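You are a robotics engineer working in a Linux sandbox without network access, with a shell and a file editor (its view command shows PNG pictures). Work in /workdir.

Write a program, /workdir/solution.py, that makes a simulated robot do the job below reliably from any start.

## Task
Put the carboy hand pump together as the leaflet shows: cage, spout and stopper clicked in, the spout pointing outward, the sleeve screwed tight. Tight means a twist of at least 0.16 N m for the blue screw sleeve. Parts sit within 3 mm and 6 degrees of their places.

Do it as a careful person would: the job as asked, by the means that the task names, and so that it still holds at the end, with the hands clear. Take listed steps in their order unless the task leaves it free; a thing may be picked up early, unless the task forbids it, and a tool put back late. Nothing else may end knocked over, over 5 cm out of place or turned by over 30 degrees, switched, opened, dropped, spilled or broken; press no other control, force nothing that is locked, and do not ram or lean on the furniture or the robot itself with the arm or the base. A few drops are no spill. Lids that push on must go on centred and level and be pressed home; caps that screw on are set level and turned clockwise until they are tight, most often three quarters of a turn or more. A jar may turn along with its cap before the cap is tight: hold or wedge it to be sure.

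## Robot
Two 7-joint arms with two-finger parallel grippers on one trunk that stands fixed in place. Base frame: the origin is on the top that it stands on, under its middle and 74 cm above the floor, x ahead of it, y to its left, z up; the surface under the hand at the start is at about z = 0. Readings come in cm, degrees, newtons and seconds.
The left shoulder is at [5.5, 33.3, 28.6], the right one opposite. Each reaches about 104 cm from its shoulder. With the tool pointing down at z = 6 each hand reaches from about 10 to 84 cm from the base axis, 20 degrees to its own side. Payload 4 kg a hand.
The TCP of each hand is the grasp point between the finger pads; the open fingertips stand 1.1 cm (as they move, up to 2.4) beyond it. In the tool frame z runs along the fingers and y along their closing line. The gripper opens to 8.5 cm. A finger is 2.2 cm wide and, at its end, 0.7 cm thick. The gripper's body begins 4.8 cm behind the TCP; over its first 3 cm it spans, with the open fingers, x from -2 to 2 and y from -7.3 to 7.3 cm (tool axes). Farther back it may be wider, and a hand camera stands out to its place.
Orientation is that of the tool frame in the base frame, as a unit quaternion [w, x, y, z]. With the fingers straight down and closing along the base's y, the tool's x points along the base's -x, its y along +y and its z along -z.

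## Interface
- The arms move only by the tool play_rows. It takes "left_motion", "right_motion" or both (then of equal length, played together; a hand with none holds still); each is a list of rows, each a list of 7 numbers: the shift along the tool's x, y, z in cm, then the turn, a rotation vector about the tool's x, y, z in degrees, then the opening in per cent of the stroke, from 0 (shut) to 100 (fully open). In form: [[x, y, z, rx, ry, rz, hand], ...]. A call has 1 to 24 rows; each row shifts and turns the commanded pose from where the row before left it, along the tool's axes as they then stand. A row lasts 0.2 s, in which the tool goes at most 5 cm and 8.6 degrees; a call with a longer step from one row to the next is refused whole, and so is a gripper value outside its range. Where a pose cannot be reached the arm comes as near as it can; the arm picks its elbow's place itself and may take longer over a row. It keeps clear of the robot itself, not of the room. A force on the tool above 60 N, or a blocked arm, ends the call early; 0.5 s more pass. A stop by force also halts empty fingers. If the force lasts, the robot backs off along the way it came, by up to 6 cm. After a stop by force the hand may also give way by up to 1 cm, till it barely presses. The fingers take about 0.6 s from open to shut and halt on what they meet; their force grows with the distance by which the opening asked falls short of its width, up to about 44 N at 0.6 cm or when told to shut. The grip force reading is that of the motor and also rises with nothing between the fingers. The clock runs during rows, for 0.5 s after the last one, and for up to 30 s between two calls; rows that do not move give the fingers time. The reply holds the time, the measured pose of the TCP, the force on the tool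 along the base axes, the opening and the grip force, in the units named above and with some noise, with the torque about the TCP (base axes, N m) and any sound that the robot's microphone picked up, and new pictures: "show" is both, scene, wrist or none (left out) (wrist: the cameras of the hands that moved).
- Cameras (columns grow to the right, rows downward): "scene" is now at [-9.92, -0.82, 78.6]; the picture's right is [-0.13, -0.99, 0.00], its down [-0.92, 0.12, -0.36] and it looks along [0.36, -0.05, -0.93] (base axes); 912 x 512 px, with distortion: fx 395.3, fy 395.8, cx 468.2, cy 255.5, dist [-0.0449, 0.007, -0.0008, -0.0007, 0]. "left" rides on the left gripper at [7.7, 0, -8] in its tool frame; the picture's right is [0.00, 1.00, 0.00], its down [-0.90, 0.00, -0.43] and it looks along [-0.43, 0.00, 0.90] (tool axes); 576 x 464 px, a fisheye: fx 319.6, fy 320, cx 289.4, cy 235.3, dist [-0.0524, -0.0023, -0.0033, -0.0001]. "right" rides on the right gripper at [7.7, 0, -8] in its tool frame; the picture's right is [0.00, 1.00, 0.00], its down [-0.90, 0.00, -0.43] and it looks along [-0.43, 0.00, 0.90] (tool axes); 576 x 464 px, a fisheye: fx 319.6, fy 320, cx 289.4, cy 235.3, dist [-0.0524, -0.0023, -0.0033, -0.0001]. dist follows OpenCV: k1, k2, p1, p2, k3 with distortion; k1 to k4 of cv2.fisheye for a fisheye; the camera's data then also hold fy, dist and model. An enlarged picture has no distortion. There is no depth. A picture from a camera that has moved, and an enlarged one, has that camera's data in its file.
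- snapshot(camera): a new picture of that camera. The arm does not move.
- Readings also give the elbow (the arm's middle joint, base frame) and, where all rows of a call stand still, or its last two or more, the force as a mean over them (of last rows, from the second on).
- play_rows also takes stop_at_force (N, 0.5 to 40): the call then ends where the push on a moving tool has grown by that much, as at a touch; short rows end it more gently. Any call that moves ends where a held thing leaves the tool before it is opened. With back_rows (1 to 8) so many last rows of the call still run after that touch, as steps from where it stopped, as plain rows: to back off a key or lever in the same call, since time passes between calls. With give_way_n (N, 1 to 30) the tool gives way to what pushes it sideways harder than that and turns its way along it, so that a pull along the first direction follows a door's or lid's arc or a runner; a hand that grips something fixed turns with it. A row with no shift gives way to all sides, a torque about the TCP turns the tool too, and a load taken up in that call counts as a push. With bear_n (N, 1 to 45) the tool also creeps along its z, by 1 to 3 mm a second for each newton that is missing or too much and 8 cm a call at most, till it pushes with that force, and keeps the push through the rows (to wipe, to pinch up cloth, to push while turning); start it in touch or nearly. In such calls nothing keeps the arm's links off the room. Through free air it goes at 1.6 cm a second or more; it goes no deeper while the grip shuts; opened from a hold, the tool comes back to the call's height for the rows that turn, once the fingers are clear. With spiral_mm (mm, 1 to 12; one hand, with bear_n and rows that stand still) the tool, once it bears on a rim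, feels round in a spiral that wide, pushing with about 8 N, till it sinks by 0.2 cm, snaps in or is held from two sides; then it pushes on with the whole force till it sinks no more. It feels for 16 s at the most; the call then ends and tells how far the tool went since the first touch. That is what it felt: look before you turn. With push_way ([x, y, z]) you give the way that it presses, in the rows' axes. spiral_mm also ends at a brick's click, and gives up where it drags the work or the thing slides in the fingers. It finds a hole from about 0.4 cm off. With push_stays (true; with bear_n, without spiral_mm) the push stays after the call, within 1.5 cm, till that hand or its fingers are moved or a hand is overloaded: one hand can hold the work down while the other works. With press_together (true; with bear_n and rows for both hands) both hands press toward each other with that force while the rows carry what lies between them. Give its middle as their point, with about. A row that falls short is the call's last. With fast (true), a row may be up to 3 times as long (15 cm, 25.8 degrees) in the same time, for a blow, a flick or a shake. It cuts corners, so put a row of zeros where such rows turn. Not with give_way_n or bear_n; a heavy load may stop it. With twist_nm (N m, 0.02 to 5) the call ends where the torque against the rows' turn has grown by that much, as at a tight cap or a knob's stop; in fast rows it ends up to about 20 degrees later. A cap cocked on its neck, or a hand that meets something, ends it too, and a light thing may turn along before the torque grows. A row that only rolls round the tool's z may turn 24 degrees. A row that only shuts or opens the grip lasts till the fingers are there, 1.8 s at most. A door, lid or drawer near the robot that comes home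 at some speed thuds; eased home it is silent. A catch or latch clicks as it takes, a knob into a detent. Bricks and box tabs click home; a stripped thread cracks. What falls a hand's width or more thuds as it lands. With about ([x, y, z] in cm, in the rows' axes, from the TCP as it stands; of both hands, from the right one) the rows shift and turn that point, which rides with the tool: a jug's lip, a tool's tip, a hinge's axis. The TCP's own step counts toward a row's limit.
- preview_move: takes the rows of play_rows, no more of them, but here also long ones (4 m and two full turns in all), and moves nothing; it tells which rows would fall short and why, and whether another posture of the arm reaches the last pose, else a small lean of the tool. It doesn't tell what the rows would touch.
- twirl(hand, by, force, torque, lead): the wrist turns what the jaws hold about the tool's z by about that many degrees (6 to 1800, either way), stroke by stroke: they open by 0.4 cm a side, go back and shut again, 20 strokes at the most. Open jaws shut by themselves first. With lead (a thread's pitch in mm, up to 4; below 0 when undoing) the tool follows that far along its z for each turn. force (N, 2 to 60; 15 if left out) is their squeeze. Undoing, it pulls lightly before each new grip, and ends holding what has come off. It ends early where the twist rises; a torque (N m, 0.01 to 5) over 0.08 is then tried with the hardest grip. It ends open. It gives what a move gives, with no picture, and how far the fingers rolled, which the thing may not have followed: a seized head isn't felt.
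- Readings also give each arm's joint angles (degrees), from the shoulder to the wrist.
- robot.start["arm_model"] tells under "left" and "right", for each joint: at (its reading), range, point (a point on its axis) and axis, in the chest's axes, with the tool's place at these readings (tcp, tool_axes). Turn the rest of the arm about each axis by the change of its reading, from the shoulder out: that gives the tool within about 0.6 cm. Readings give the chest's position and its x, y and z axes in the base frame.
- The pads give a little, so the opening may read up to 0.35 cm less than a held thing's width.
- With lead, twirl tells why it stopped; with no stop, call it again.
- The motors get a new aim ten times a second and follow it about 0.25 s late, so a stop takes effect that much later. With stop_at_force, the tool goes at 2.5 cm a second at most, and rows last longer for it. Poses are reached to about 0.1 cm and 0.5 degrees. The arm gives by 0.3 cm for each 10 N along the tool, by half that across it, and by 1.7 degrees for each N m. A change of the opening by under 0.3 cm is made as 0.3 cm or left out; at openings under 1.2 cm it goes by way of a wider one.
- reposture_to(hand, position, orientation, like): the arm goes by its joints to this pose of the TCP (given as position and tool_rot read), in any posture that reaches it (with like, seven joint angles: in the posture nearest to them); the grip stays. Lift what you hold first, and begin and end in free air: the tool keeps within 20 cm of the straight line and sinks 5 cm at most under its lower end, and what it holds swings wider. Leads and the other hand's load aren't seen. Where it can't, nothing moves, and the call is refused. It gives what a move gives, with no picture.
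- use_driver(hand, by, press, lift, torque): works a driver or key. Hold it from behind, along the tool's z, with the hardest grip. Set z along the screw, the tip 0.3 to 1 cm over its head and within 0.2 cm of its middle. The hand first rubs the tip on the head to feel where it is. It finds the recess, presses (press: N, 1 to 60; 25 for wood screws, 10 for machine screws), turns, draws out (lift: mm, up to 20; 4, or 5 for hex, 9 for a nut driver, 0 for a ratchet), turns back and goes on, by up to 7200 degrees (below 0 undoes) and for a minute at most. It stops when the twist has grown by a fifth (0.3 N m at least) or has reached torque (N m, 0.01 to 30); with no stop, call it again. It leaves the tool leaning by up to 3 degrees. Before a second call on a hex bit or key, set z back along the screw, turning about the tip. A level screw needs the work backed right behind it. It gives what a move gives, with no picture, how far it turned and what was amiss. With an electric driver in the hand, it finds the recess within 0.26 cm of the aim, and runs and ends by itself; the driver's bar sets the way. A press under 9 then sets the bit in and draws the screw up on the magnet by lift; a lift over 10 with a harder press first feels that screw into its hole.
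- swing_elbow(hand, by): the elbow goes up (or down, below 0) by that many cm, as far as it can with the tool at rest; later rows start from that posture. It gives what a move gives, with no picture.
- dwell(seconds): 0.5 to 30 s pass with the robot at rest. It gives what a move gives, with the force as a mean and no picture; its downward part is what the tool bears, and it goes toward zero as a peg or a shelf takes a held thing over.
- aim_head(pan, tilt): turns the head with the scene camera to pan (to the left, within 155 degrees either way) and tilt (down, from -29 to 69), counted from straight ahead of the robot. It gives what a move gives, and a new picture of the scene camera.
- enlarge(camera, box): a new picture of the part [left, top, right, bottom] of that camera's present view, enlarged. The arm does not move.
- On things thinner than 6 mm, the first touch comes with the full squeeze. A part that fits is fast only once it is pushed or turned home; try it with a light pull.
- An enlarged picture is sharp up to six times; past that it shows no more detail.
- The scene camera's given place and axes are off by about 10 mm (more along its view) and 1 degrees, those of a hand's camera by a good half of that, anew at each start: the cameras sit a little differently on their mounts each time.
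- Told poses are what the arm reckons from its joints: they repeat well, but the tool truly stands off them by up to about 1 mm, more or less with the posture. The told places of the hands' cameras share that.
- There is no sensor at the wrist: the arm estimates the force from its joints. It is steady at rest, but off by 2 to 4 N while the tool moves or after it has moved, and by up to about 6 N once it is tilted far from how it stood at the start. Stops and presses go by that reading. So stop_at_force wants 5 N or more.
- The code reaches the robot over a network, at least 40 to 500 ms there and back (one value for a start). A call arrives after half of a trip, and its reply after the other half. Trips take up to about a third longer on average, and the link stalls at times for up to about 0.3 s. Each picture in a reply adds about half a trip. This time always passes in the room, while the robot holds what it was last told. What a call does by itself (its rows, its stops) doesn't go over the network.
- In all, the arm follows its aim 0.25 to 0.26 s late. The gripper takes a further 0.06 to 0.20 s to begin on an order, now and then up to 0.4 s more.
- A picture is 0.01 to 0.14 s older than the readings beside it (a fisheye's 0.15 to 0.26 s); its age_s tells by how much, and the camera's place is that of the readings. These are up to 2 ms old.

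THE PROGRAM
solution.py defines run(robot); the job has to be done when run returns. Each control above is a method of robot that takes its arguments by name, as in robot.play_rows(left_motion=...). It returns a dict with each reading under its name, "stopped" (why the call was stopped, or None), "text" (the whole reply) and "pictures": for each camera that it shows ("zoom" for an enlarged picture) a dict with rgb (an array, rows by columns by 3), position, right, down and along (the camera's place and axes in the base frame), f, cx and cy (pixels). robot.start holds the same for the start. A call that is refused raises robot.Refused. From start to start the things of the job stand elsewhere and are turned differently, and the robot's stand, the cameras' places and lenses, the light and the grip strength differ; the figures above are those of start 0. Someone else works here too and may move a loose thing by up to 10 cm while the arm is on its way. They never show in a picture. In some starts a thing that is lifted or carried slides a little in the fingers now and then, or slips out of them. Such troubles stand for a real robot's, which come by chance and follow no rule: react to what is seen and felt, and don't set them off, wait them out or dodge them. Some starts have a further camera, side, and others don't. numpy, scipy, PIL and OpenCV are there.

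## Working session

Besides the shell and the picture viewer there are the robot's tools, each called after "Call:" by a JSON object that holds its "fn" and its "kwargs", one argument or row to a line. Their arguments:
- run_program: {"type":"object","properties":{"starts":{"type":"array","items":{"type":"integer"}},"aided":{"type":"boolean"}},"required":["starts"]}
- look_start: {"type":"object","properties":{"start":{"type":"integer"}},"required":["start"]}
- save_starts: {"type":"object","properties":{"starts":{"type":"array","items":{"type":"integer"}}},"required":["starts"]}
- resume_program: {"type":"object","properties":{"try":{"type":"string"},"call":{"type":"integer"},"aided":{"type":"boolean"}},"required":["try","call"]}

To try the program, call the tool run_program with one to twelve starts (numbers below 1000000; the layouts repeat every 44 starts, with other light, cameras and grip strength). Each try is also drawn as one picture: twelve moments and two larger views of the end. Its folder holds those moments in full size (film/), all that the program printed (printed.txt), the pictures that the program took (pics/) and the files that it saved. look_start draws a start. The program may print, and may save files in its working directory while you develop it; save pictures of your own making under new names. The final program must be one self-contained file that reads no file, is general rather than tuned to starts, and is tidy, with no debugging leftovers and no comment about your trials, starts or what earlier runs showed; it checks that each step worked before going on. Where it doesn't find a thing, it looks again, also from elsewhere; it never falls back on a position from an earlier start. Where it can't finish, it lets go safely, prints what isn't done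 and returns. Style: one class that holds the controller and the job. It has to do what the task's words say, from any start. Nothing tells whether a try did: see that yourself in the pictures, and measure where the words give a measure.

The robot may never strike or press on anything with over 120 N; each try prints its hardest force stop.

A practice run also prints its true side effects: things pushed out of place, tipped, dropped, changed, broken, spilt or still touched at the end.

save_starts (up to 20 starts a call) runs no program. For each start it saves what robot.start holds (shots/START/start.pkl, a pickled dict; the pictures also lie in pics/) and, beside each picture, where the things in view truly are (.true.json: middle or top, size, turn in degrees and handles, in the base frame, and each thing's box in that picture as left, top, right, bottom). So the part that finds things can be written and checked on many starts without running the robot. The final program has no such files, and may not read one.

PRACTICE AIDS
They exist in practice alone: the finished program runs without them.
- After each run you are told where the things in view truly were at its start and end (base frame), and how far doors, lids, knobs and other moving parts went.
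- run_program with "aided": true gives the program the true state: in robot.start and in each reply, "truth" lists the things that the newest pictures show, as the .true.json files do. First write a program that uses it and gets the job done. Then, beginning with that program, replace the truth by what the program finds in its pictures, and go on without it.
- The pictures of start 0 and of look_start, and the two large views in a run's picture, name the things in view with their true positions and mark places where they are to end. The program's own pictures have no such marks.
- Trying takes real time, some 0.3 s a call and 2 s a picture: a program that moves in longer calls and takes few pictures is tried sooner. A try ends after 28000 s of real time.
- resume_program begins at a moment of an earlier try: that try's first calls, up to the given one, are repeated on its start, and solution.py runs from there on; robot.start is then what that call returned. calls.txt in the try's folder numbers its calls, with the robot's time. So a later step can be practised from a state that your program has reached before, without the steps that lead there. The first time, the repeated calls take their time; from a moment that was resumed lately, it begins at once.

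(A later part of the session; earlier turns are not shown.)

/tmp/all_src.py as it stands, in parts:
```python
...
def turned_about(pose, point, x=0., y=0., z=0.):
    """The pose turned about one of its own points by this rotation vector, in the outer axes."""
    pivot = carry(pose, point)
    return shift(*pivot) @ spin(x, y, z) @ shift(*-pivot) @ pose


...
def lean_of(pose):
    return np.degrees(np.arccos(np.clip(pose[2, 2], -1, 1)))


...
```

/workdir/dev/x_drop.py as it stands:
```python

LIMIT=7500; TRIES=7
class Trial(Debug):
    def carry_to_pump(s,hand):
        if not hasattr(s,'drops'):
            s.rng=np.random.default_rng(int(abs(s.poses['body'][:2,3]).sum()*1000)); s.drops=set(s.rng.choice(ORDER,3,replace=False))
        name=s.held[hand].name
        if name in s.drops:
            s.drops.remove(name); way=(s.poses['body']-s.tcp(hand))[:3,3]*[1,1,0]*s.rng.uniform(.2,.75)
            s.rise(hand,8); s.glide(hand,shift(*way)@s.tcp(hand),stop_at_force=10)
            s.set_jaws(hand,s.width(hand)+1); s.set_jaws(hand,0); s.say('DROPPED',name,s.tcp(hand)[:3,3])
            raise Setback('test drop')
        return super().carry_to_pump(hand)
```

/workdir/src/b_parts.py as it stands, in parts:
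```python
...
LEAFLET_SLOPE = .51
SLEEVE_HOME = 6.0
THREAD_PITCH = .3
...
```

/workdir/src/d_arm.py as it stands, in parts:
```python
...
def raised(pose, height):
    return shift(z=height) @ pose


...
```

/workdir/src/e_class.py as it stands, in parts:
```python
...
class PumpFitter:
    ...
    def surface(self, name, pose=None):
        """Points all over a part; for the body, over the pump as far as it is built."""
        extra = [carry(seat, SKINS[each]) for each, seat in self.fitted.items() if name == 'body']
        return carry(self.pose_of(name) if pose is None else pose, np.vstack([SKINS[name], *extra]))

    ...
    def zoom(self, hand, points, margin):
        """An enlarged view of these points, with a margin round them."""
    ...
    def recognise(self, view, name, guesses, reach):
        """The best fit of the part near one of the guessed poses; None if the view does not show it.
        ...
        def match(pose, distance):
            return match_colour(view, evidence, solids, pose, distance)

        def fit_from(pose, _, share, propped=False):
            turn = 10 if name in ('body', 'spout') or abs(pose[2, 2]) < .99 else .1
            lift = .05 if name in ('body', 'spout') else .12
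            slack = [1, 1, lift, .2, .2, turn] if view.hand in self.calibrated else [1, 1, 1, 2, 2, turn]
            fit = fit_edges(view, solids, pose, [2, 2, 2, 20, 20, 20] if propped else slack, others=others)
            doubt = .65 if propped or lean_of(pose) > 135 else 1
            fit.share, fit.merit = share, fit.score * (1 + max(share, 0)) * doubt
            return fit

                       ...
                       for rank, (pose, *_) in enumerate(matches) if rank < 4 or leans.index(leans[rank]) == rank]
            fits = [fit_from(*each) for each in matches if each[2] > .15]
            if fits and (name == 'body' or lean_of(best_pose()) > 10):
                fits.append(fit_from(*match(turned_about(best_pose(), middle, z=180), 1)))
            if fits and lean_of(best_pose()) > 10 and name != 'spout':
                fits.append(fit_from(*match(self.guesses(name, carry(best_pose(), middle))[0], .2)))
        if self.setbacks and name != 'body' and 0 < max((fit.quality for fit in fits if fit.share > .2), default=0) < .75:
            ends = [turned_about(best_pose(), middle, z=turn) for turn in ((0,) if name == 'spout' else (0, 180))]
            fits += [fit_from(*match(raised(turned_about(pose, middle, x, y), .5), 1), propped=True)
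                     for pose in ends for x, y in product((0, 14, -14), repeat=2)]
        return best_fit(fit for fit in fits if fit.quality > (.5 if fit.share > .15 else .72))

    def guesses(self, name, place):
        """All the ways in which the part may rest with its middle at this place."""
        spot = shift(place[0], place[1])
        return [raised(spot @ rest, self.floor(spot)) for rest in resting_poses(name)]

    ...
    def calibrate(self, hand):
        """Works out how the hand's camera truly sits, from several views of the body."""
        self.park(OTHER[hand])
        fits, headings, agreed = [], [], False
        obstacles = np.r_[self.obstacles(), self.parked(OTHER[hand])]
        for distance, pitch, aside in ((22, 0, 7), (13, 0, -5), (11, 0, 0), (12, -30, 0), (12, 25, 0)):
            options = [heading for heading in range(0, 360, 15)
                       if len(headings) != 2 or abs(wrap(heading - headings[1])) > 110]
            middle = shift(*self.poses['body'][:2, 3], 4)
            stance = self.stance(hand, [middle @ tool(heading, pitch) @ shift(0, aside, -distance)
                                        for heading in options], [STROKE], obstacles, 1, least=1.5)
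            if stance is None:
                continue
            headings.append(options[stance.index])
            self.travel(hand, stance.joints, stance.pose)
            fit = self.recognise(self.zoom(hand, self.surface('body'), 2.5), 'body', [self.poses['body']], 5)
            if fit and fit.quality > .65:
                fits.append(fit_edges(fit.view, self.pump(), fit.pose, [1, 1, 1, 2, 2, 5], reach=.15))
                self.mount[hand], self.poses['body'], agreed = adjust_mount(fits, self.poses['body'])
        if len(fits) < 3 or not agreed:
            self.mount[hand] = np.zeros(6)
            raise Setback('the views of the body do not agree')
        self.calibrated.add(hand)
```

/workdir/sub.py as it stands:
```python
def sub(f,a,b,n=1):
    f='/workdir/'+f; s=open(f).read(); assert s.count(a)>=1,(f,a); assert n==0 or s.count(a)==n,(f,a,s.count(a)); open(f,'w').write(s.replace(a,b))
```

View /tmp/m.png

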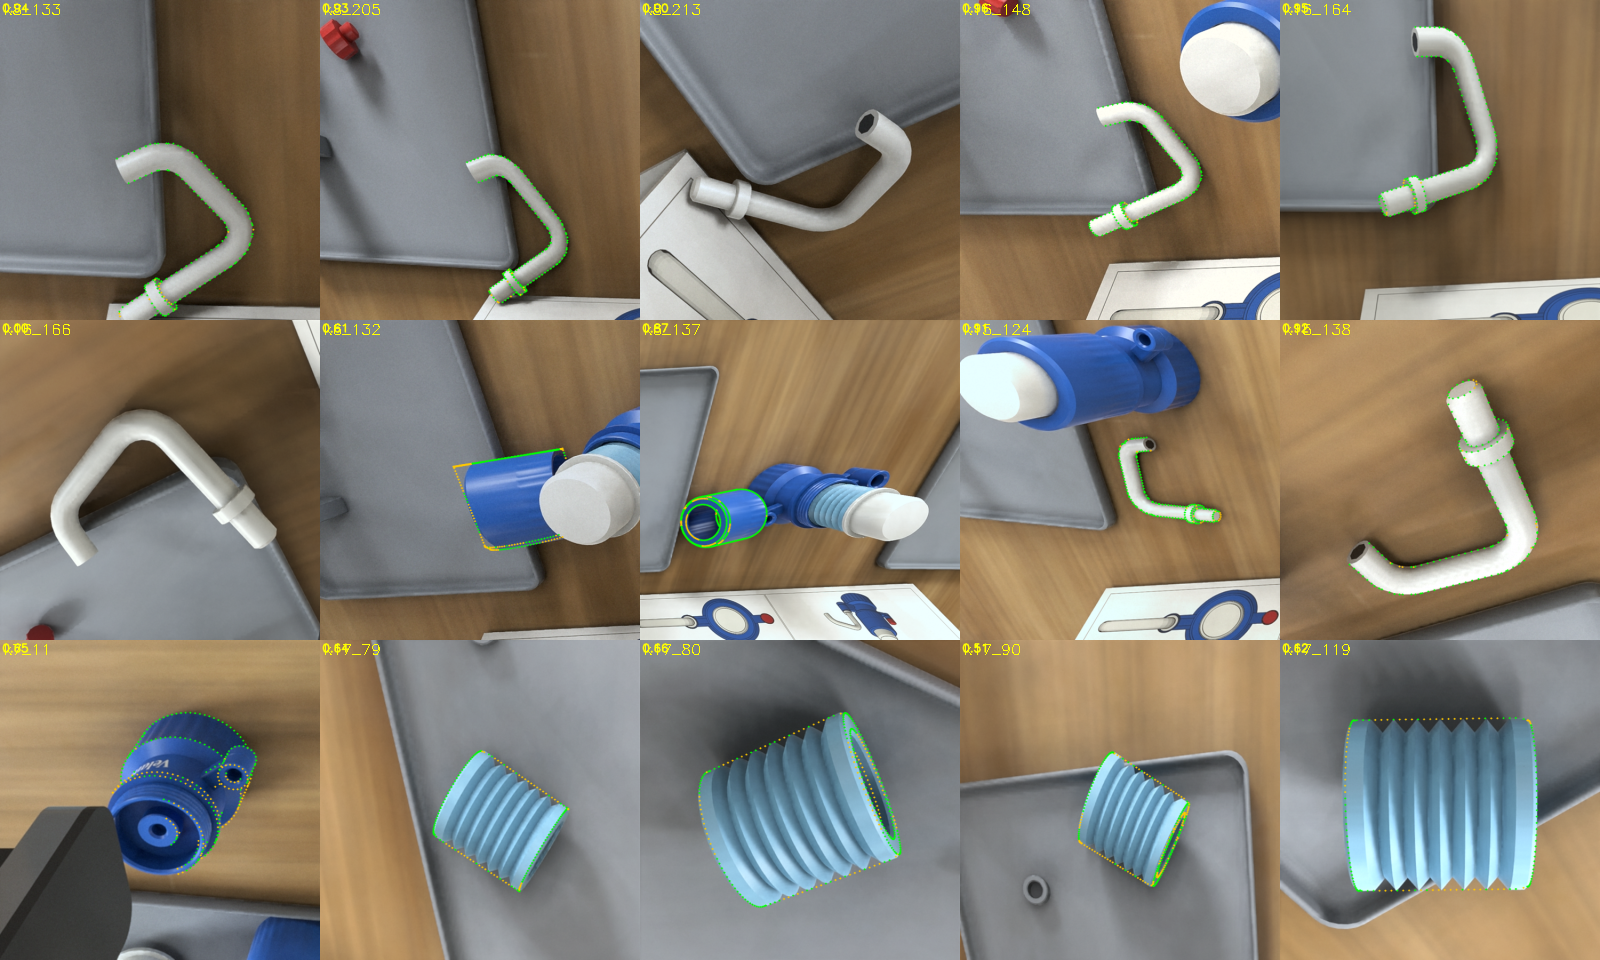

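```bash
cd /workdir && cat > e1.py <<'E'
from sub import sub
sub('src/e_class.py','''            doubt = .65 if propped or lean_of(pose) > 135 else 1
''','''            if name == 'bellows' and 45 < lean_of(pose) < 135:
                fit.quality += RIB_ALLOWANCE
            doubt = .65 if propped or lean_of(pose) > 135 else 1
''')
sub('src/b_parts.py','''SLEEVE_HOME =''','''RIB_ALLOWANCE = .14
SLEEVE_HOME =''')
sub('src/e_class.py','''            fits += [fit_from(*match(raised(turned_about(pose, middle, x, y), .5), 1), propped=True)
                     for pose in ends for x, y in product((0, 14, -14), repeat=2)]
''','''            tilted = [fit_from(*match(raised(turned_about(pose, middle, x, y), .5), 1), propped=True)
                      for pose in ends for x, y in product((0, 14, -14), repeat=2)]
            fits += [fit for fit in tilted if -.6 < self.surface(name, fit.pose)[:, 2].min() < 1.6]
''')
sub('src/e_class.py','''            fit = self.recognise(self.zoom(hand, self.surface('body'), 2.5), 'body', [self.poses['body']], 5)
''','''            guesses = [self.poses['body']] if fits else self.guesses('body', middle[:3, 3])
            fit = self.recognise(self.zoom(hand, self.surface('body'), 2.5), 'body', guesses, 5)
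''')
E
python3 e1.py; sed -i "s/s.drops=set(s.rng.choice(ORDER,3,replace=False))/s.drops={'spout',*s.rng.choice(['cage','sleeve','stopper','top','valve'],2,replace=False)}/; s/s.rise(hand,8)/s.rise(hand,5)/" dev/x_drop.py; python3 mk.py -x dev/x_drop.py; rm -rf runs/027*/film runs/028*/film
```

```text
(no output)
```

Call:
{"fn": "run_program", "kwargs": {
  "starts": [8,15,16,6,7,13,20,21,22,23,24,25],
  "aided": true
}}

```text
start 8: the program ran to its end; ended at 1661 s after 812 calls; force stops 0; side effects: none; picture: runs/029_start8/film.png
truly, at the start (base frame, cm): hand pump body middle [27.3, -10.3, 3.7], turned -79.0 degrees; red mushroom valve middle [35.5, 14.0, 1.4], turned 32.0 degrees; pale blue bellows middle [29.9, 8.2, 2.7], turned -43.0 degrees; white push top middle [21.8, -30.8, 2.3], turned 38.0 degrees; white valve cage middle [21.7, 17.0, 1.7], turned 176.0 degrees; blue screw sleeve middle [35.1, -34.4, 3.1], turned 92.0 degrees; white spout middle [31.3, -41.7, 4.6], turned -3.0 degrees; red vent stopper middle [29.0, -36.9, 1.2], turned 108.0 degrees; hand pump leaflet middle [54.8, -10.8, 13.3], turned -92.0 degrees; valve parts tray middle [30.3, 10.5, 0.7], turned -90.0 degrees; spout parts tray middle [30.4, -36.9, 2.5], turned -93.0 degrees; carboy pump middle [93.0, 21.0, 26.7], slid to -0.0 (shut 0.0, open 3.0)
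truly, at the end (base frame, cm): hand pump body middle [27.1, -9.8, 3.7], turned -81.0 degrees; white push top middle [27.1, -9.5, 11.7], turned -3.0 degrees; blue screw sleeve middle [27.0, -9.4, 8.7], turned 175.0 degrees; white spout middle [27.9, -42.7, 1.9], turned -125.0 degrees; red vent stopper middle [28.0, -21.7, 0.8], turned -88.0 degrees; spout parts tray middle [30.5, -36.9, 2.5], turned -93.0 degrees; valve parts tray middle [30.3, 10.5, 0.7], turned -90.0 degrees; hand pump leaflet middle [54.8, -10.8, 13.3], turned -92.0 degrees
truly, parts that move: carboy pump slides from 0 (shut) to 30 (open) mm: -0 at the start, -0 to -0 on the way, -0 at the end
[189] top: test drop
[292] sleeve: test drop
[491] spout: test drop
[584] spout: the spout is not where it was
[682] spout: the spout is not where it was
[752] spout: the spout cannot be taken up
[761] spout: the spout cannot be taken up
[795] spout: the spout cannot be taken up
[804] spout: the spout cannot be taken up
[812] Not done: spout, stopper.

start 15: the program ran to its end; ended at 1238 s after 626 calls; force stops 0; side effects: none; picture: runs/029_start15/film.png
truly, at the start (base frame, cm): hand pump body middle [25.3, -14.6, 3.7], turned 40.0 degrees; red mushroom valve middle [21.3, 12.3, 1.4], turned 174.0 degrees; pale blue bellows middle [36.4, 14.8, 2.7], turned 77.0 degrees; white push top middle [21.2, -31.4, 2.3], turned -96.0 degrees; white valve cage middle [34.9, 8.7, 1.7], turned -166.0 degrees; blue screw sleeve middle [30.8, -31.0, 3.1], turned -177.0 degrees; white spout middle [27.9, -41.0, 4.6], turned -6.0 degrees; red vent stopper middle [21.5, -37.3, 1.2], turned 33.0 degrees; hand pump leaflet middle [55.3, -10.9, 13.3], turned -86.0 degrees; spout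 parts tray middle [27.2, -36.0, 2.5], turned -96.0 degrees; valve parts tray middle [29.1, 12.2, 0.7], turned -102.0 degrees
truly, at the end (base frame, cm): hand pump body middle [25.1, -15.1, 3.7], turned -55.0 degrees; pale blue bellows middle [24.9, -14.8, 8.3], turned 54.0 degrees; white push top middle [24.8, -14.8, 11.7], turned 150.0 degrees; white valve cage middle [24.9, -14.8, 7.3], turned -7.0 degrees; blue screw sleeve middle [24.9, -14.8, 8.7], turned -152.0 degrees; white spout middle [39.3, -32.7, 1.8], turned 23.0 degrees; red vent stopper middle [21.4, -37.2, 1.2], turned 122.0 degrees; spout parts tray middle [27.2, -36.0, 2.5], turned -96.0 degrees; valve parts tray middle [29.1, 12.2, 0.7], turned -102.0 degrees; hand pump leaflet middle [55.3, -10.9, 13.3], turned -86.0 degrees
[126] cage: test drop
[291] sleeve: test drop
[481] spout: test drop
[514] spout: the spout cannot be taken up
[550] spout: the spout cannot be taken up
[560] spout: the spout cannot be taken up
[570] spout: the spout cannot be taken up
[608] spout: the spout cannot be taken up
[618] spout: the spout cannot be taken up
[626] Not done: spout, stopper.

start 16: the program ran to its end; ended at 1702 s after 889 calls; force stops 0; side effects: none; picture: runs/029_start16/film.png
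truly, at the start (base frame, cm): hand pump body middle [28.2, 2.2, 3.7], turned -153.0 degrees; red mushroom valve middle [21.4, 29.5, 1.4], turned 128.0 degrees; pale blue bellows middle [33.4, 25.3, 2.7], turned -126.0 degrees; white push top middle [21.6, -17.8, 2.3], turned 77.0 degrees; white valve cage middle [21.1, 22.9, 1.7], turned -57.0 degrees; blue screw sleeve middle [34.2, -18.1, 3.1], turned -49.0 degrees; white spout middle [31.2, -24.8, 4.6], turned 0.0 degrees; red vent stopper middle [26.9, -17.0, 1.2], turned -100.0 degrees; hand pump leaflet middle [55.0, 5.4, 13.3], turned -87.0 degrees; valve parts tray middle [30.1, 24.7, 0.7], turned -92.0 degrees; spout parts tray middle [30.0, -20.0, 2.5], turned -90.0 degrees
truly, at the end (base frame, cm): hand pump body middle [28.3, 1.5, 3.7], turned -93.0 degrees; white push top middle [28.3, 1.9, 11.7], turned -76.0 degrees; blue screw sleeve middle [28.3, 1.9, 8.7], turned 8.0 degrees; red vent stopper middle [28.7, -13.0, 1.2], turned -28.0 degrees; valve parts tray middle [30.1, 24.7, 0.7], turned -92.0 degrees; spout parts tray middle [29.7, -19.8, 2.5], turned -90.0 degrees
[129] cage: test drop
[283] sleeve: test drop
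[459] spout: test drop
[521] spout: the spout cannot be set down as planned
[550] spout: the spout is not where it was
[631] spout: the spout cannot be set down as planned
[672] spout: the spout is not where it was
[757] spout: the left arm was stopped: stopped (left hand): the held thing left the tool; the commanded pose is now the measured one
[885] spout: it or the body is not to be seen
[889] Not done: spout, stopper.

start 6: the program ran to its end; ended at 576 s after 258 calls; force stops 0; side effects: none; picture: runs/029_start6/film.png
truly, at the start (base frame, cm): hand pump body middle [30.2, 1.5, 3.7], turned 115.0 degrees; red mushroom valve middle [26.1, 26.2, 1.4], turned 109.0 degrees; pale blue bellows middle [34.9, 30.5, 2.7], turned -173.0 degrees; white push top middle [22.2, -14.7, 2.3], turned -32.0 degrees; white valve cage middle [21.8, 27.0, 1.7], turned 80.0 degrees; blue screw sleeve middle [34.6, -17.3, 3.1], turned -12.0 degrees; white spout middle [30.7, -24.1, 4.6], turned 2.0 degrees; red vent stopper middle [23.2, -23.4, 1.2], turned 23.0 degrees; hand pump leaflet middle [53.7, 5.2, 13.3], turned -87.0 degrees; valve parts tray middle [28.7, 28.2, 0.7], turned -91.0 degrees; spout parts tray middle [29.2, -19.4, 2.5], turned -88.0 degrees
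truly, at the end (base frame, cm): hand pump body middle [30.2, 1.5, 3.7], turned 115.0 degrees; red mushroom valve middle [26.7, 20.6, 1.3], turned -70.0 degrees; pale blue bellows middle [34.9, 30.5, 2.7], turned -173.0 degrees; white push top middle [22.2, -14.7, 2.3], turned -32.0 degrees; white valve cage middle [21.8, 27.0, 1.7], turned 80.0 degrees; blue screw sleeve middle [34.6, -17.3, 3.1], turned -12.0 degrees; white spout middle [30.7, -24.1, 4.6], turned 2.0 degrees; red vent stopper middle [23.2, -23.4, 1.2], turned 23.0 degrees; valve parts tray middle [28.7, 28.2, 0.7], turned -91.0 degrees; spout parts tray middle [29.2, -19.4, 2.5], turned -88.0 degrees
[105] valve: test drop
[127] valve: the valve cannot be taken up
[175] valve: the valve cannot be taken up
[184] valve: the valve cannot be taken up
[193] valve: the valve cannot be taken up
[241] valve: the valve cannot be taken up
[250] valve: the valve cannot be taken up
[258] Not done: valve, cage, bellows, top, sleeve, spout, stopper.

start 7: the program ran to its end; ended at 2238 s after 1054 calls; force stops 0; side effects: none; picture: runs/029_start7/film.png
truly, at the start (base frame, cm): hand pump body middle [46.4, -4.2, 3.7], turned -56.0 degrees; red mushroom valve middle [26.7, -8.3, 1.4], turned 160.0 degrees; pale blue bellows middle [29.0, -2.3, 2.7], turned -5.0 degrees; white push top middle [66.2, -2.7, 2.3], turned -91.0 degrees; white valve cage middle [21.9, 8.1, 1.7], turned -37.0 degrees; blue screw sleeve middle [64.3, 7.6, 3.1], turned 144.0 degrees; white spout middle [73.8, -0.8, 4.6], turned 83.0 degrees; red vent stopper middle [71.4, -7.1, 1.2], turned -77.0 degrees; hand pump leaflet middle [44.9, 23.6, 13.3], turned 0.0 degrees; valve parts tray middle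 [27.0, -0.6, 0.7], turned -4.0 degrees; spout parts tray middle [68.9, -1.5, 2.5], turned -6.0 degrees
truly, at the end (base frame, cm): hand pump body middle [46.8, -5.9, 3.7], turned -5.0 degrees; white push top middle [46.5, -6.0, 11.7], turned 22.0 degrees; blue screw sleeve middle [46.5, -5.9, 8.7], turned -117.0 degrees; white spout middle [73.5, -2.6, 1.2], turned 98.0 degrees; red vent stopper middle [65.9, -1.8, 1.4], turned 37.0 degrees; hand pump leaflet middle [44.9, 23.6, 13.3], turned 0.0 degrees
truly, parts that move: carboy pump slides from 0 (shut) to 30 (open) mm: -0 at the start, -0 to -0 on the way, -0 at the end
[111] valve: test drop
[428] spout: test drop
[524] spout: the spout is not where it was
[709] spout: the spout cannot be taken up
[841] spout: the spout cannot be taken up
[979] spout: the spout cannot be taken up
[1032] spout: the spout cannot be taken up
[1044] spout: the spout cannot be taken up
[1054] Not done: spout, stopper.

start 13: the program ran to its end; ended at 1681 s after 868 calls; force stops 0; side effects: none; picture: runs/029_start13/film.png
truly, at the start (base frame, cm): hand pump body middle [27.9, -7.2, 3.7], turned 157.0 degrees; red mushroom valve middle [29.8, 21.3, 1.4], turned 78.0 degrees; pale blue bellows middle [38.7, 10.3, 2.7], turned 162.0 degrees; white push top middle [22.3, -25.8, 2.3], turned -81.0 degrees; white valve cage middle [21.1, 19.0, 1.7], turned 101.0 degrees; blue screw sleeve middle [34.2, -28.2, 3.1], turned -108.0 degrees; white spout middle [26.6, -34.8, 4.6], turned -18.0 degrees; red vent stopper middle [29.8, -23.4, 1.2], turned -54.0 degrees; valve parts tray middle [30.0, 16.0, 0.7], turned -90.0 degrees; hand pump leaflet middle [53.9, -8.5, 13.3], turned -90.0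 degrees; spout parts tray middle [26.9, -29.8, 2.5], turned -108.0 degrees
truly, at the end (base frame, cm): hand pump body middle [28.7, -8.3, 3.7], turned -82.0 degrees; pale blue bellows middle [28.6, -8.0, 8.3], turned 48.0 degrees; white push top middle [28.6, -8.0, 11.7], turned 28.0 degrees; white valve cage middle [28.7, -8.0, 7.3], turned -53.0 degrees; blue screw sleeve middle [28.7, -8.0, 8.7], turned -39.0 degrees; white spout middle [26.8, -35.0, 4.6], turned -18.0 degrees; red vent stopper middle [30.3, -29.7, 1.2], turned -88.0 degrees; spout parts tray middle [27.2, -30.0, 2.5], turned -107.0 degrees; valve parts tray middle [30.0, 16.0, 0.7], turned -90.0 degrees; hand pump leaflet middle [53.9, -8.5, 13.3], turned -90.0 degrees
[104] valve: test drop
[510] spout: test drop
[564] spout: the spout cannot be taken up
[632] spout: the spout cannot be set down as planned
[650] spout: the spout is not where it was
[714] spout: the spout cannot be set down as planned
[788] spout: the spout has moved
[849] spout: the spout does not go in
[868] Not done: spout, stopper.

start 20: the program ran to its end; ended at 1605 s after 793 calls; force stops 0; side effects: none; picture: runs/029_start20/film.png
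truly, at the start (base frame, cm): hand pump body middle [23.7, 4.0, 3.7], turned 57.0 degrees; red mushroom valve middle [27.2, 20.5, 1.4], turned 30.0 degrees; pale blue bellows middle [29.4, 28.1, 2.7], turned -77.0 degrees; white push top middle [23.3, -19.1, 2.3], turned -158.0 degrees; white valve cage middle [22.9, 31.6, 1.7], turned -162.0 degrees; blue screw sleeve middle [33.3, -20.0, 3.1], turned 39.0 degrees; white spout middle [31.7, -26.3, 4.6], turned -1.0 degrees; red vent stopper middle [22.5, -26.2, 1.6], turned -91.0 degrees; hand pump leaflet middle [54.9, -1.2, 13.3], turned -91.0 degrees; spout parts tray middle [30.6, -21.5, 2.5], turned -91.0 degrees; valve parts tray middle [27.9, 26.1, 0.7], turned -83.0 degrees
truly, at the end (base frame, cm): hand pump body middle [24.4, 4.1, 3.7], turned 2.0 degrees; white push top middle [24.0, 4.1, 11.7], turned 139.0 degrees; blue screw sleeve middle [24.0, 4.1, 8.7], turned 43.0 degrees; white spout middle [32.6, 4.4, 8.5], turned 2.0 degrees; red vent stopper middle [19.1, 4.0, 5.8], turned -1.0 degrees; valve parts tray middle [27.9, 26.1, 0.7], turned -83.0 degrees; spout parts tray middle [30.5, -20.7, 2.5], turned -93.0 degrees
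[133] cage: test drop
[263] top: test drop
[541] spout: test drop
[608] spout: the spout is not where it was
[793] The pump is put together.

start 21: the program ran to its end; ended at 1692 s after 775 calls; force stops 0; side effects: none; picture: runs/029_start21/film.png
truly, at the start (base frame, cm): hand pump body middle [26.3, -12.8, 3.7], turned -63.0 degrees; red mushroom valve middle [30.6, 4.3, 1.4], turned -71.0 degrees; pale blue bellows middle [33.3, 11.0, 2.7], turned 128.0 degrees; white push top middle [25.4, -31.2, 2.3], turned 31.0 degrees; white valve cage middle [21.2, 7.8, 1.7], turned 57.0 degrees; blue screw sleeve middle [38.2, -30.0, 3.1], turned -113.0 degrees; white spout middle [30.8, -38.4, 4.6], turned -3.0 degrees; red vent stopper middle [21.6, -38.0, 1.6], turned -93.0 degrees; hand pump leaflet middle [54.5, -9.9, 13.3], turned -89.0 degrees; valve parts tray middle [29.6, 6.9, 0.7], turned -85.0 degrees; spout parts tray middle [29.8, -33.6, 2.5], turned -93.0 degrees; carboy pump middle [93.0, 21.0, 26.7], slid to -0.0 (shut 0.0, open 3.0)
truly, at the end (base frame, cm): hand pump body middle [24.9, -11.7, 3.7], turned 125.0 degrees; red mushroom valve middle [25.1, -12.0, 7.1], turned 113.0 degrees; pale blue bellows middle [25.1, -11.9, 8.3], turned 177.0 degrees; white push top middle [25.1, -12.0, 11.7], turned 50.0 degrees; white valve cage middle [25.1, -12.0, 7.3], turned -175.0 degrees; blue screw sleeve middle [25.1, -12.0, 8.7], turned -169.0 degrees; white spout middle [20.2, -4.9, 8.5], turned 124.0 degrees; red vent stopper middle [27.8, -16.0, 5.8], turned -103.0 degrees; spout parts tray middle [29.9, -33.6, 2.5], turned -92.0 degrees; valve parts tray middle [29.6, 6.9, 0.7], turned -85.0 degrees; hand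 pump leaflet middle [54.5, -9.9, 13.3], turned -89.0 degrees
truly, parts that move: carboy pump slides from 0 (shut) to 30 (open) mm: -0 at the start, -0 to -0 on the way, -0 at the end
[128] cage: test drop
[268] top: test drop
[518] spout: test drop
[605] spout: the spout is not where it was
[775] The pump is put together.

start 22: the program ran to its end; ended at 1250 s after 661 calls; force stops 0; side effects: none; picture: runs/029_start22/film.png
truly, at the start (base frame, cm): hand pump body middle [26.7, 1.8, 3.7], turned -140.0 degrees; red mushroom valve middle [23.7, 29.1, 1.4], turned -115.0 degrees; pale blue bellows middle [28.0, 20.6, 2.7], turned -81.0 degrees; white push top middle [21.1, -20.7, 2.3], turned -176.0 degrees; white valve cage middle [28.6, 29.0, 1.7], turned -153.0 degrees; blue screw sleeve middle [32.9, -17.5, 3.1], turned 113.0 degrees; white spout middle [30.0, -26.5, 4.6], turned 0.0 degrees; red vent stopper middle [26.5, -21.3, 1.2], turned 164.0 degrees; hand pump leaflet middle [55.0, 0.2, 13.3], turned -88.0 degrees; valve parts tray middle [28.8, 22.5, 0.7], turned -96.0 degrees; spout parts tray middle [28.8, -21.7, 2.5], turned -90.0 degrees
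truly, at the end (base frame, cm): hand pump body middle [33.5, 6.1, 3.7], turned -83.0 degrees; pale blue bellows middle [33.5, 6.5, 8.3], turned -16.0 degrees; white push top middle [33.5, 6.5, 11.7], turned -44.0 degrees; white valve cage middle [33.5, 6.5, 7.3], turned -58.0 degrees; blue screw sleeve middle [33.5, 6.5, 8.7], turned 179.0 degrees; white spout middle [40.4, -13.7, 1.4], turned -161.0 degrees; red vent stopper middle [26.5, -21.1, 1.2], turned 76.0 degrees; valve parts tray middle [28.8, 22.5, 0.7], turned -96.0 degrees; spout parts tray middle [28.8, -21.7, 2.5], turned -90.0 degrees
truly, parts that move: brown mailer left inner wall turns from 90 (shut) to 0 (open) degrees: 0 at the start, 0 to 0 on the way, 0 at the end; carboy pump slides from 0 (shut) to 30 (open) mm: -0 at the start, -0 to -0 on the way, -0 at the end
[132] cage: test drop
[277] top: test drop
[521] spout: test drop
[548] spout: the spout cannot be taken up
[583] spout: the spout cannot be taken up
[595] spout: the spout cannot be taken up
[604] spout: the spout cannot be taken up
[641] spout: the spout cannot be taken up
[653] spout: the spout cannot be taken up
[661] Not done: spout, stopper.

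start 23: the program ran to its end; ended at 1152 s after 622 calls; force stops 0; side effects: none; picture: runs/029_start23/film.png
truly, at the start (base frame, cm): hand pump body middle [27.9, -8.1, 3.7], turned -53.0 degrees; red mushroom valve middle [23.1, 11.7, 1.4], turned -12.0 degrees; pale blue bellows middle [37.8, 16.4, 2.7], turned -128.0 degrees; white push top middle [21.1, -31.2, 2.3], turned 6.0 degrees; white valve cage middle [31.0, 17.5, 1.7], turned 79.0 degrees; blue screw sleeve middle [32.3, -26.6, 3.1], turned 36.0 degrees; white spout middle [31.3, -36.9, 4.6], turned 5.0 degrees; red vent stopper middle [30.5, -33.8, 1.2], turned 30.0 degrees; hand pump leaflet middle [54.2, -6.6, 13.3], turned -90.0 degrees; valve parts tray middle [29.8, 14.1, 0.7], turned -87.0 degrees; spout parts tray middle [29.7, -32.2, 2.5], turned -85.0 degrees
truly, at the end (base frame, cm): hand pump body middle [27.2, -7.5, 3.7], turned -99.0 degrees; white push top middle [27.2, -7.1, 11.7], turned -77.0 degrees; blue screw sleeve middle [27.3, -7.2, 8.7], turned -3.0 degrees; white spout middle [35.7, -37.8, 1.7], turned 19.0 degrees; red vent stopper middle [33.3, -27.0, 1.2], turned -109.0 degrees; spout parts tray middle [29.9, -32.2, 2.5], turned -85.0 degrees; valve parts tray middle [29.8, 14.1, 0.7], turned -87.0 degrees
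[98] valve: test drop
[434] spout: test drop
[474] spout: the spout cannot be taken up
[544] spout: the spout has moved
[555] spout: the spout cannot be taken up
[564] spout: the spout cannot be taken up
[605] spout: the spout cannot be taken up
[614] spout: the spout cannot be taken up
[622] Not done: spout, stopper.

start 24: the program ran to its end; ended at 1156 s after 628 calls; force stops 0; side effects: none; picture: runs/029_start24/film.png
truly, at the start (base frame, cm): hand pump body middle [25.0, -2.9, 3.7], turned 140.0 degrees; red mushroom valve middle [30.5, 15.6, 1.4], turned -38.0 degrees; pale blue bellows middle [31.6, 27.4, 2.7], turned -154.0 degrees; white push top middle [23.5, -23.8, 2.3], turned -155.0 degrees; white valve cage middle [26.2, 20.9, 1.7], turned -79.0 degrees; blue screw sleeve middle [37.1, -21.9, 3.1], turned -91.0 degrees; white spout middle [31.6, -30.4, 4.6], turned -1.0 degrees; red vent stopper middle [30.5, -19.0, 1.2], turned -11.0 degrees; hand pump leaflet middle [54.9, 9.0, 13.3], turned -91.0 degrees; spout parts tray middle [30.5, -25.6, 2.5], turned -91.0 degrees; valve parts tray middle [29.0, 21.1, 0.7], turned -80.0 degrees
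truly, at the end (base frame, cm): hand pump body middle [25.6, -2.9, 3.7], turned -152.0 degrees; white push top middle [25.9, -2.8, 11.7], turned -67.0 degrees; blue screw sleeve middle [25.9, -2.7, 8.7], turned -93.0 degrees; white spout middle [42.7, -13.8, 1.5], turned 49.0 degrees; red vent stopper middle [30.6, -19.2, 1.2], turned -59.0 degrees; spout parts tray middle [30.5, -25.5, 2.5], turned -91.0 degrees; valve parts tray middle [29.0, 21.1, 0.7], turned -80.0 degrees
truly, parts that move: carboy pump slides from 0 (shut) to 30 (open) mm: -0 at the start, -0 to -0 on the way, -0 at the end
[98] valve: test drop
[486] spout: test drop
[512] spout: the spout cannot be taken up
[548] spout: the spout cannot be taken up
[557] spout: the spout cannot be taken up
[568] spout: the spout cannot be taken up
[611] spout: the spout cannot be taken up
[620] spout: the spout cannot be taken up
[628] Not done: spout, stopper.

start 25: the program ran to its end; ended at 1830 s after 996 calls; force stops 0; side effects: none; picture: runs/029_start25/film.png
truly, at the start (base frame, cm): hand pump body middle [23.5, -3.1, 3.7], turned -79.0 degrees; red mushroom valve middle [34.3, 21.9, 1.4], turned 155.0 degrees; pale blue bellows middle [36.4, 11.3, 2.7], turned -40.0 degrees; white push top middle [24.5, -27.4, 2.3], turned -90.0 degrees; white valve cage middle [23.2, 17.1, 1.7], turned -42.0 degrees; blue screw sleeve middle [34.9, -25.0, 3.1], turned 87.0 degrees; white spout middle [30.5, -34.8, 4.6], turned 3.0 degrees; red vent stopper middle [21.3, -35.2, 1.6], turned -87.0 degrees; hand pump leaflet middle [54.8, -5.7, 13.3], turned -85.0 degrees; spout parts tray middle [29.0, -30.0, 2.5], turned -87.0 degrees; valve parts tray middle [28.4,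 15.9, 0.7], turned -93.0 degrees
truly, at the end (base frame, cm): hand pump body middle [17.7, 1.0, 3.7], turned -134.0 degrees; white push top middle [18.0, 1.3, 11.7], turned -138.0 degrees; blue screw sleeve middle [18.0, 1.3, 8.7], turned 118.0 degrees; white spout middle [39.6, -37.7, 1.5], turned 42.0 degrees; red vent stopper middle [21.0, -35.3, 1.6], turned -88.0 degrees; spout parts tray middle [28.8, -30.3, 2.5], turned -88.0 degrees; valve parts tray middle [28.4, 15.9, 0.7], turned -93.0 degrees
truly, parts that move: carboy pump slides from 0 (shut) to 30 (open) mm: -0 at the start, -0 to -0 on the way, -0 at the end
[29] looking round: the views of the body do not agree
[169] cage: test drop
[316] sleeve: test drop
[555] spout: test drop
[656] spout: the spout is not where it was
[740] spout: the spout is not where it was
[808] spout: the spout is not where it was
[883] spout: the spout is not where it was
[938] spout: the left hand did not get through
[985] spout: the spout is not where it was
[996] Not done: spout, stopper.
```

```bash
cd /workdir; ls; wc -l src/*.py; ls runs | tail -30
```

```text
dev
e1.py
lay.py
lay2.py
lg
m.png
m2.png
mk.py
mk.sh
mont.py
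pics
runs
shots
solution.py
src
src_023
src_027
start0
sub.py
    96 src/a_head.py
    63 src/b_parts.py
   348 src/c_geom.py
   229 src/d_arm.py
   580 src/e_class.py
   626 src/f_job.py
  1942 total
027_start2
027_start26
027_start3
027_start4
027_start5
027_start8
028_start1
028_start12
028_start13
028_start15
028_start16
028_start17
028_start19
028_start26
028_start6
028_start7
028_start8
028_start9
029_start13
029_start15
029_start16
029_start20
029_start21
029_start22
029_start23
029_start24
029_start25
029_start6
029_start7
029_start8
```

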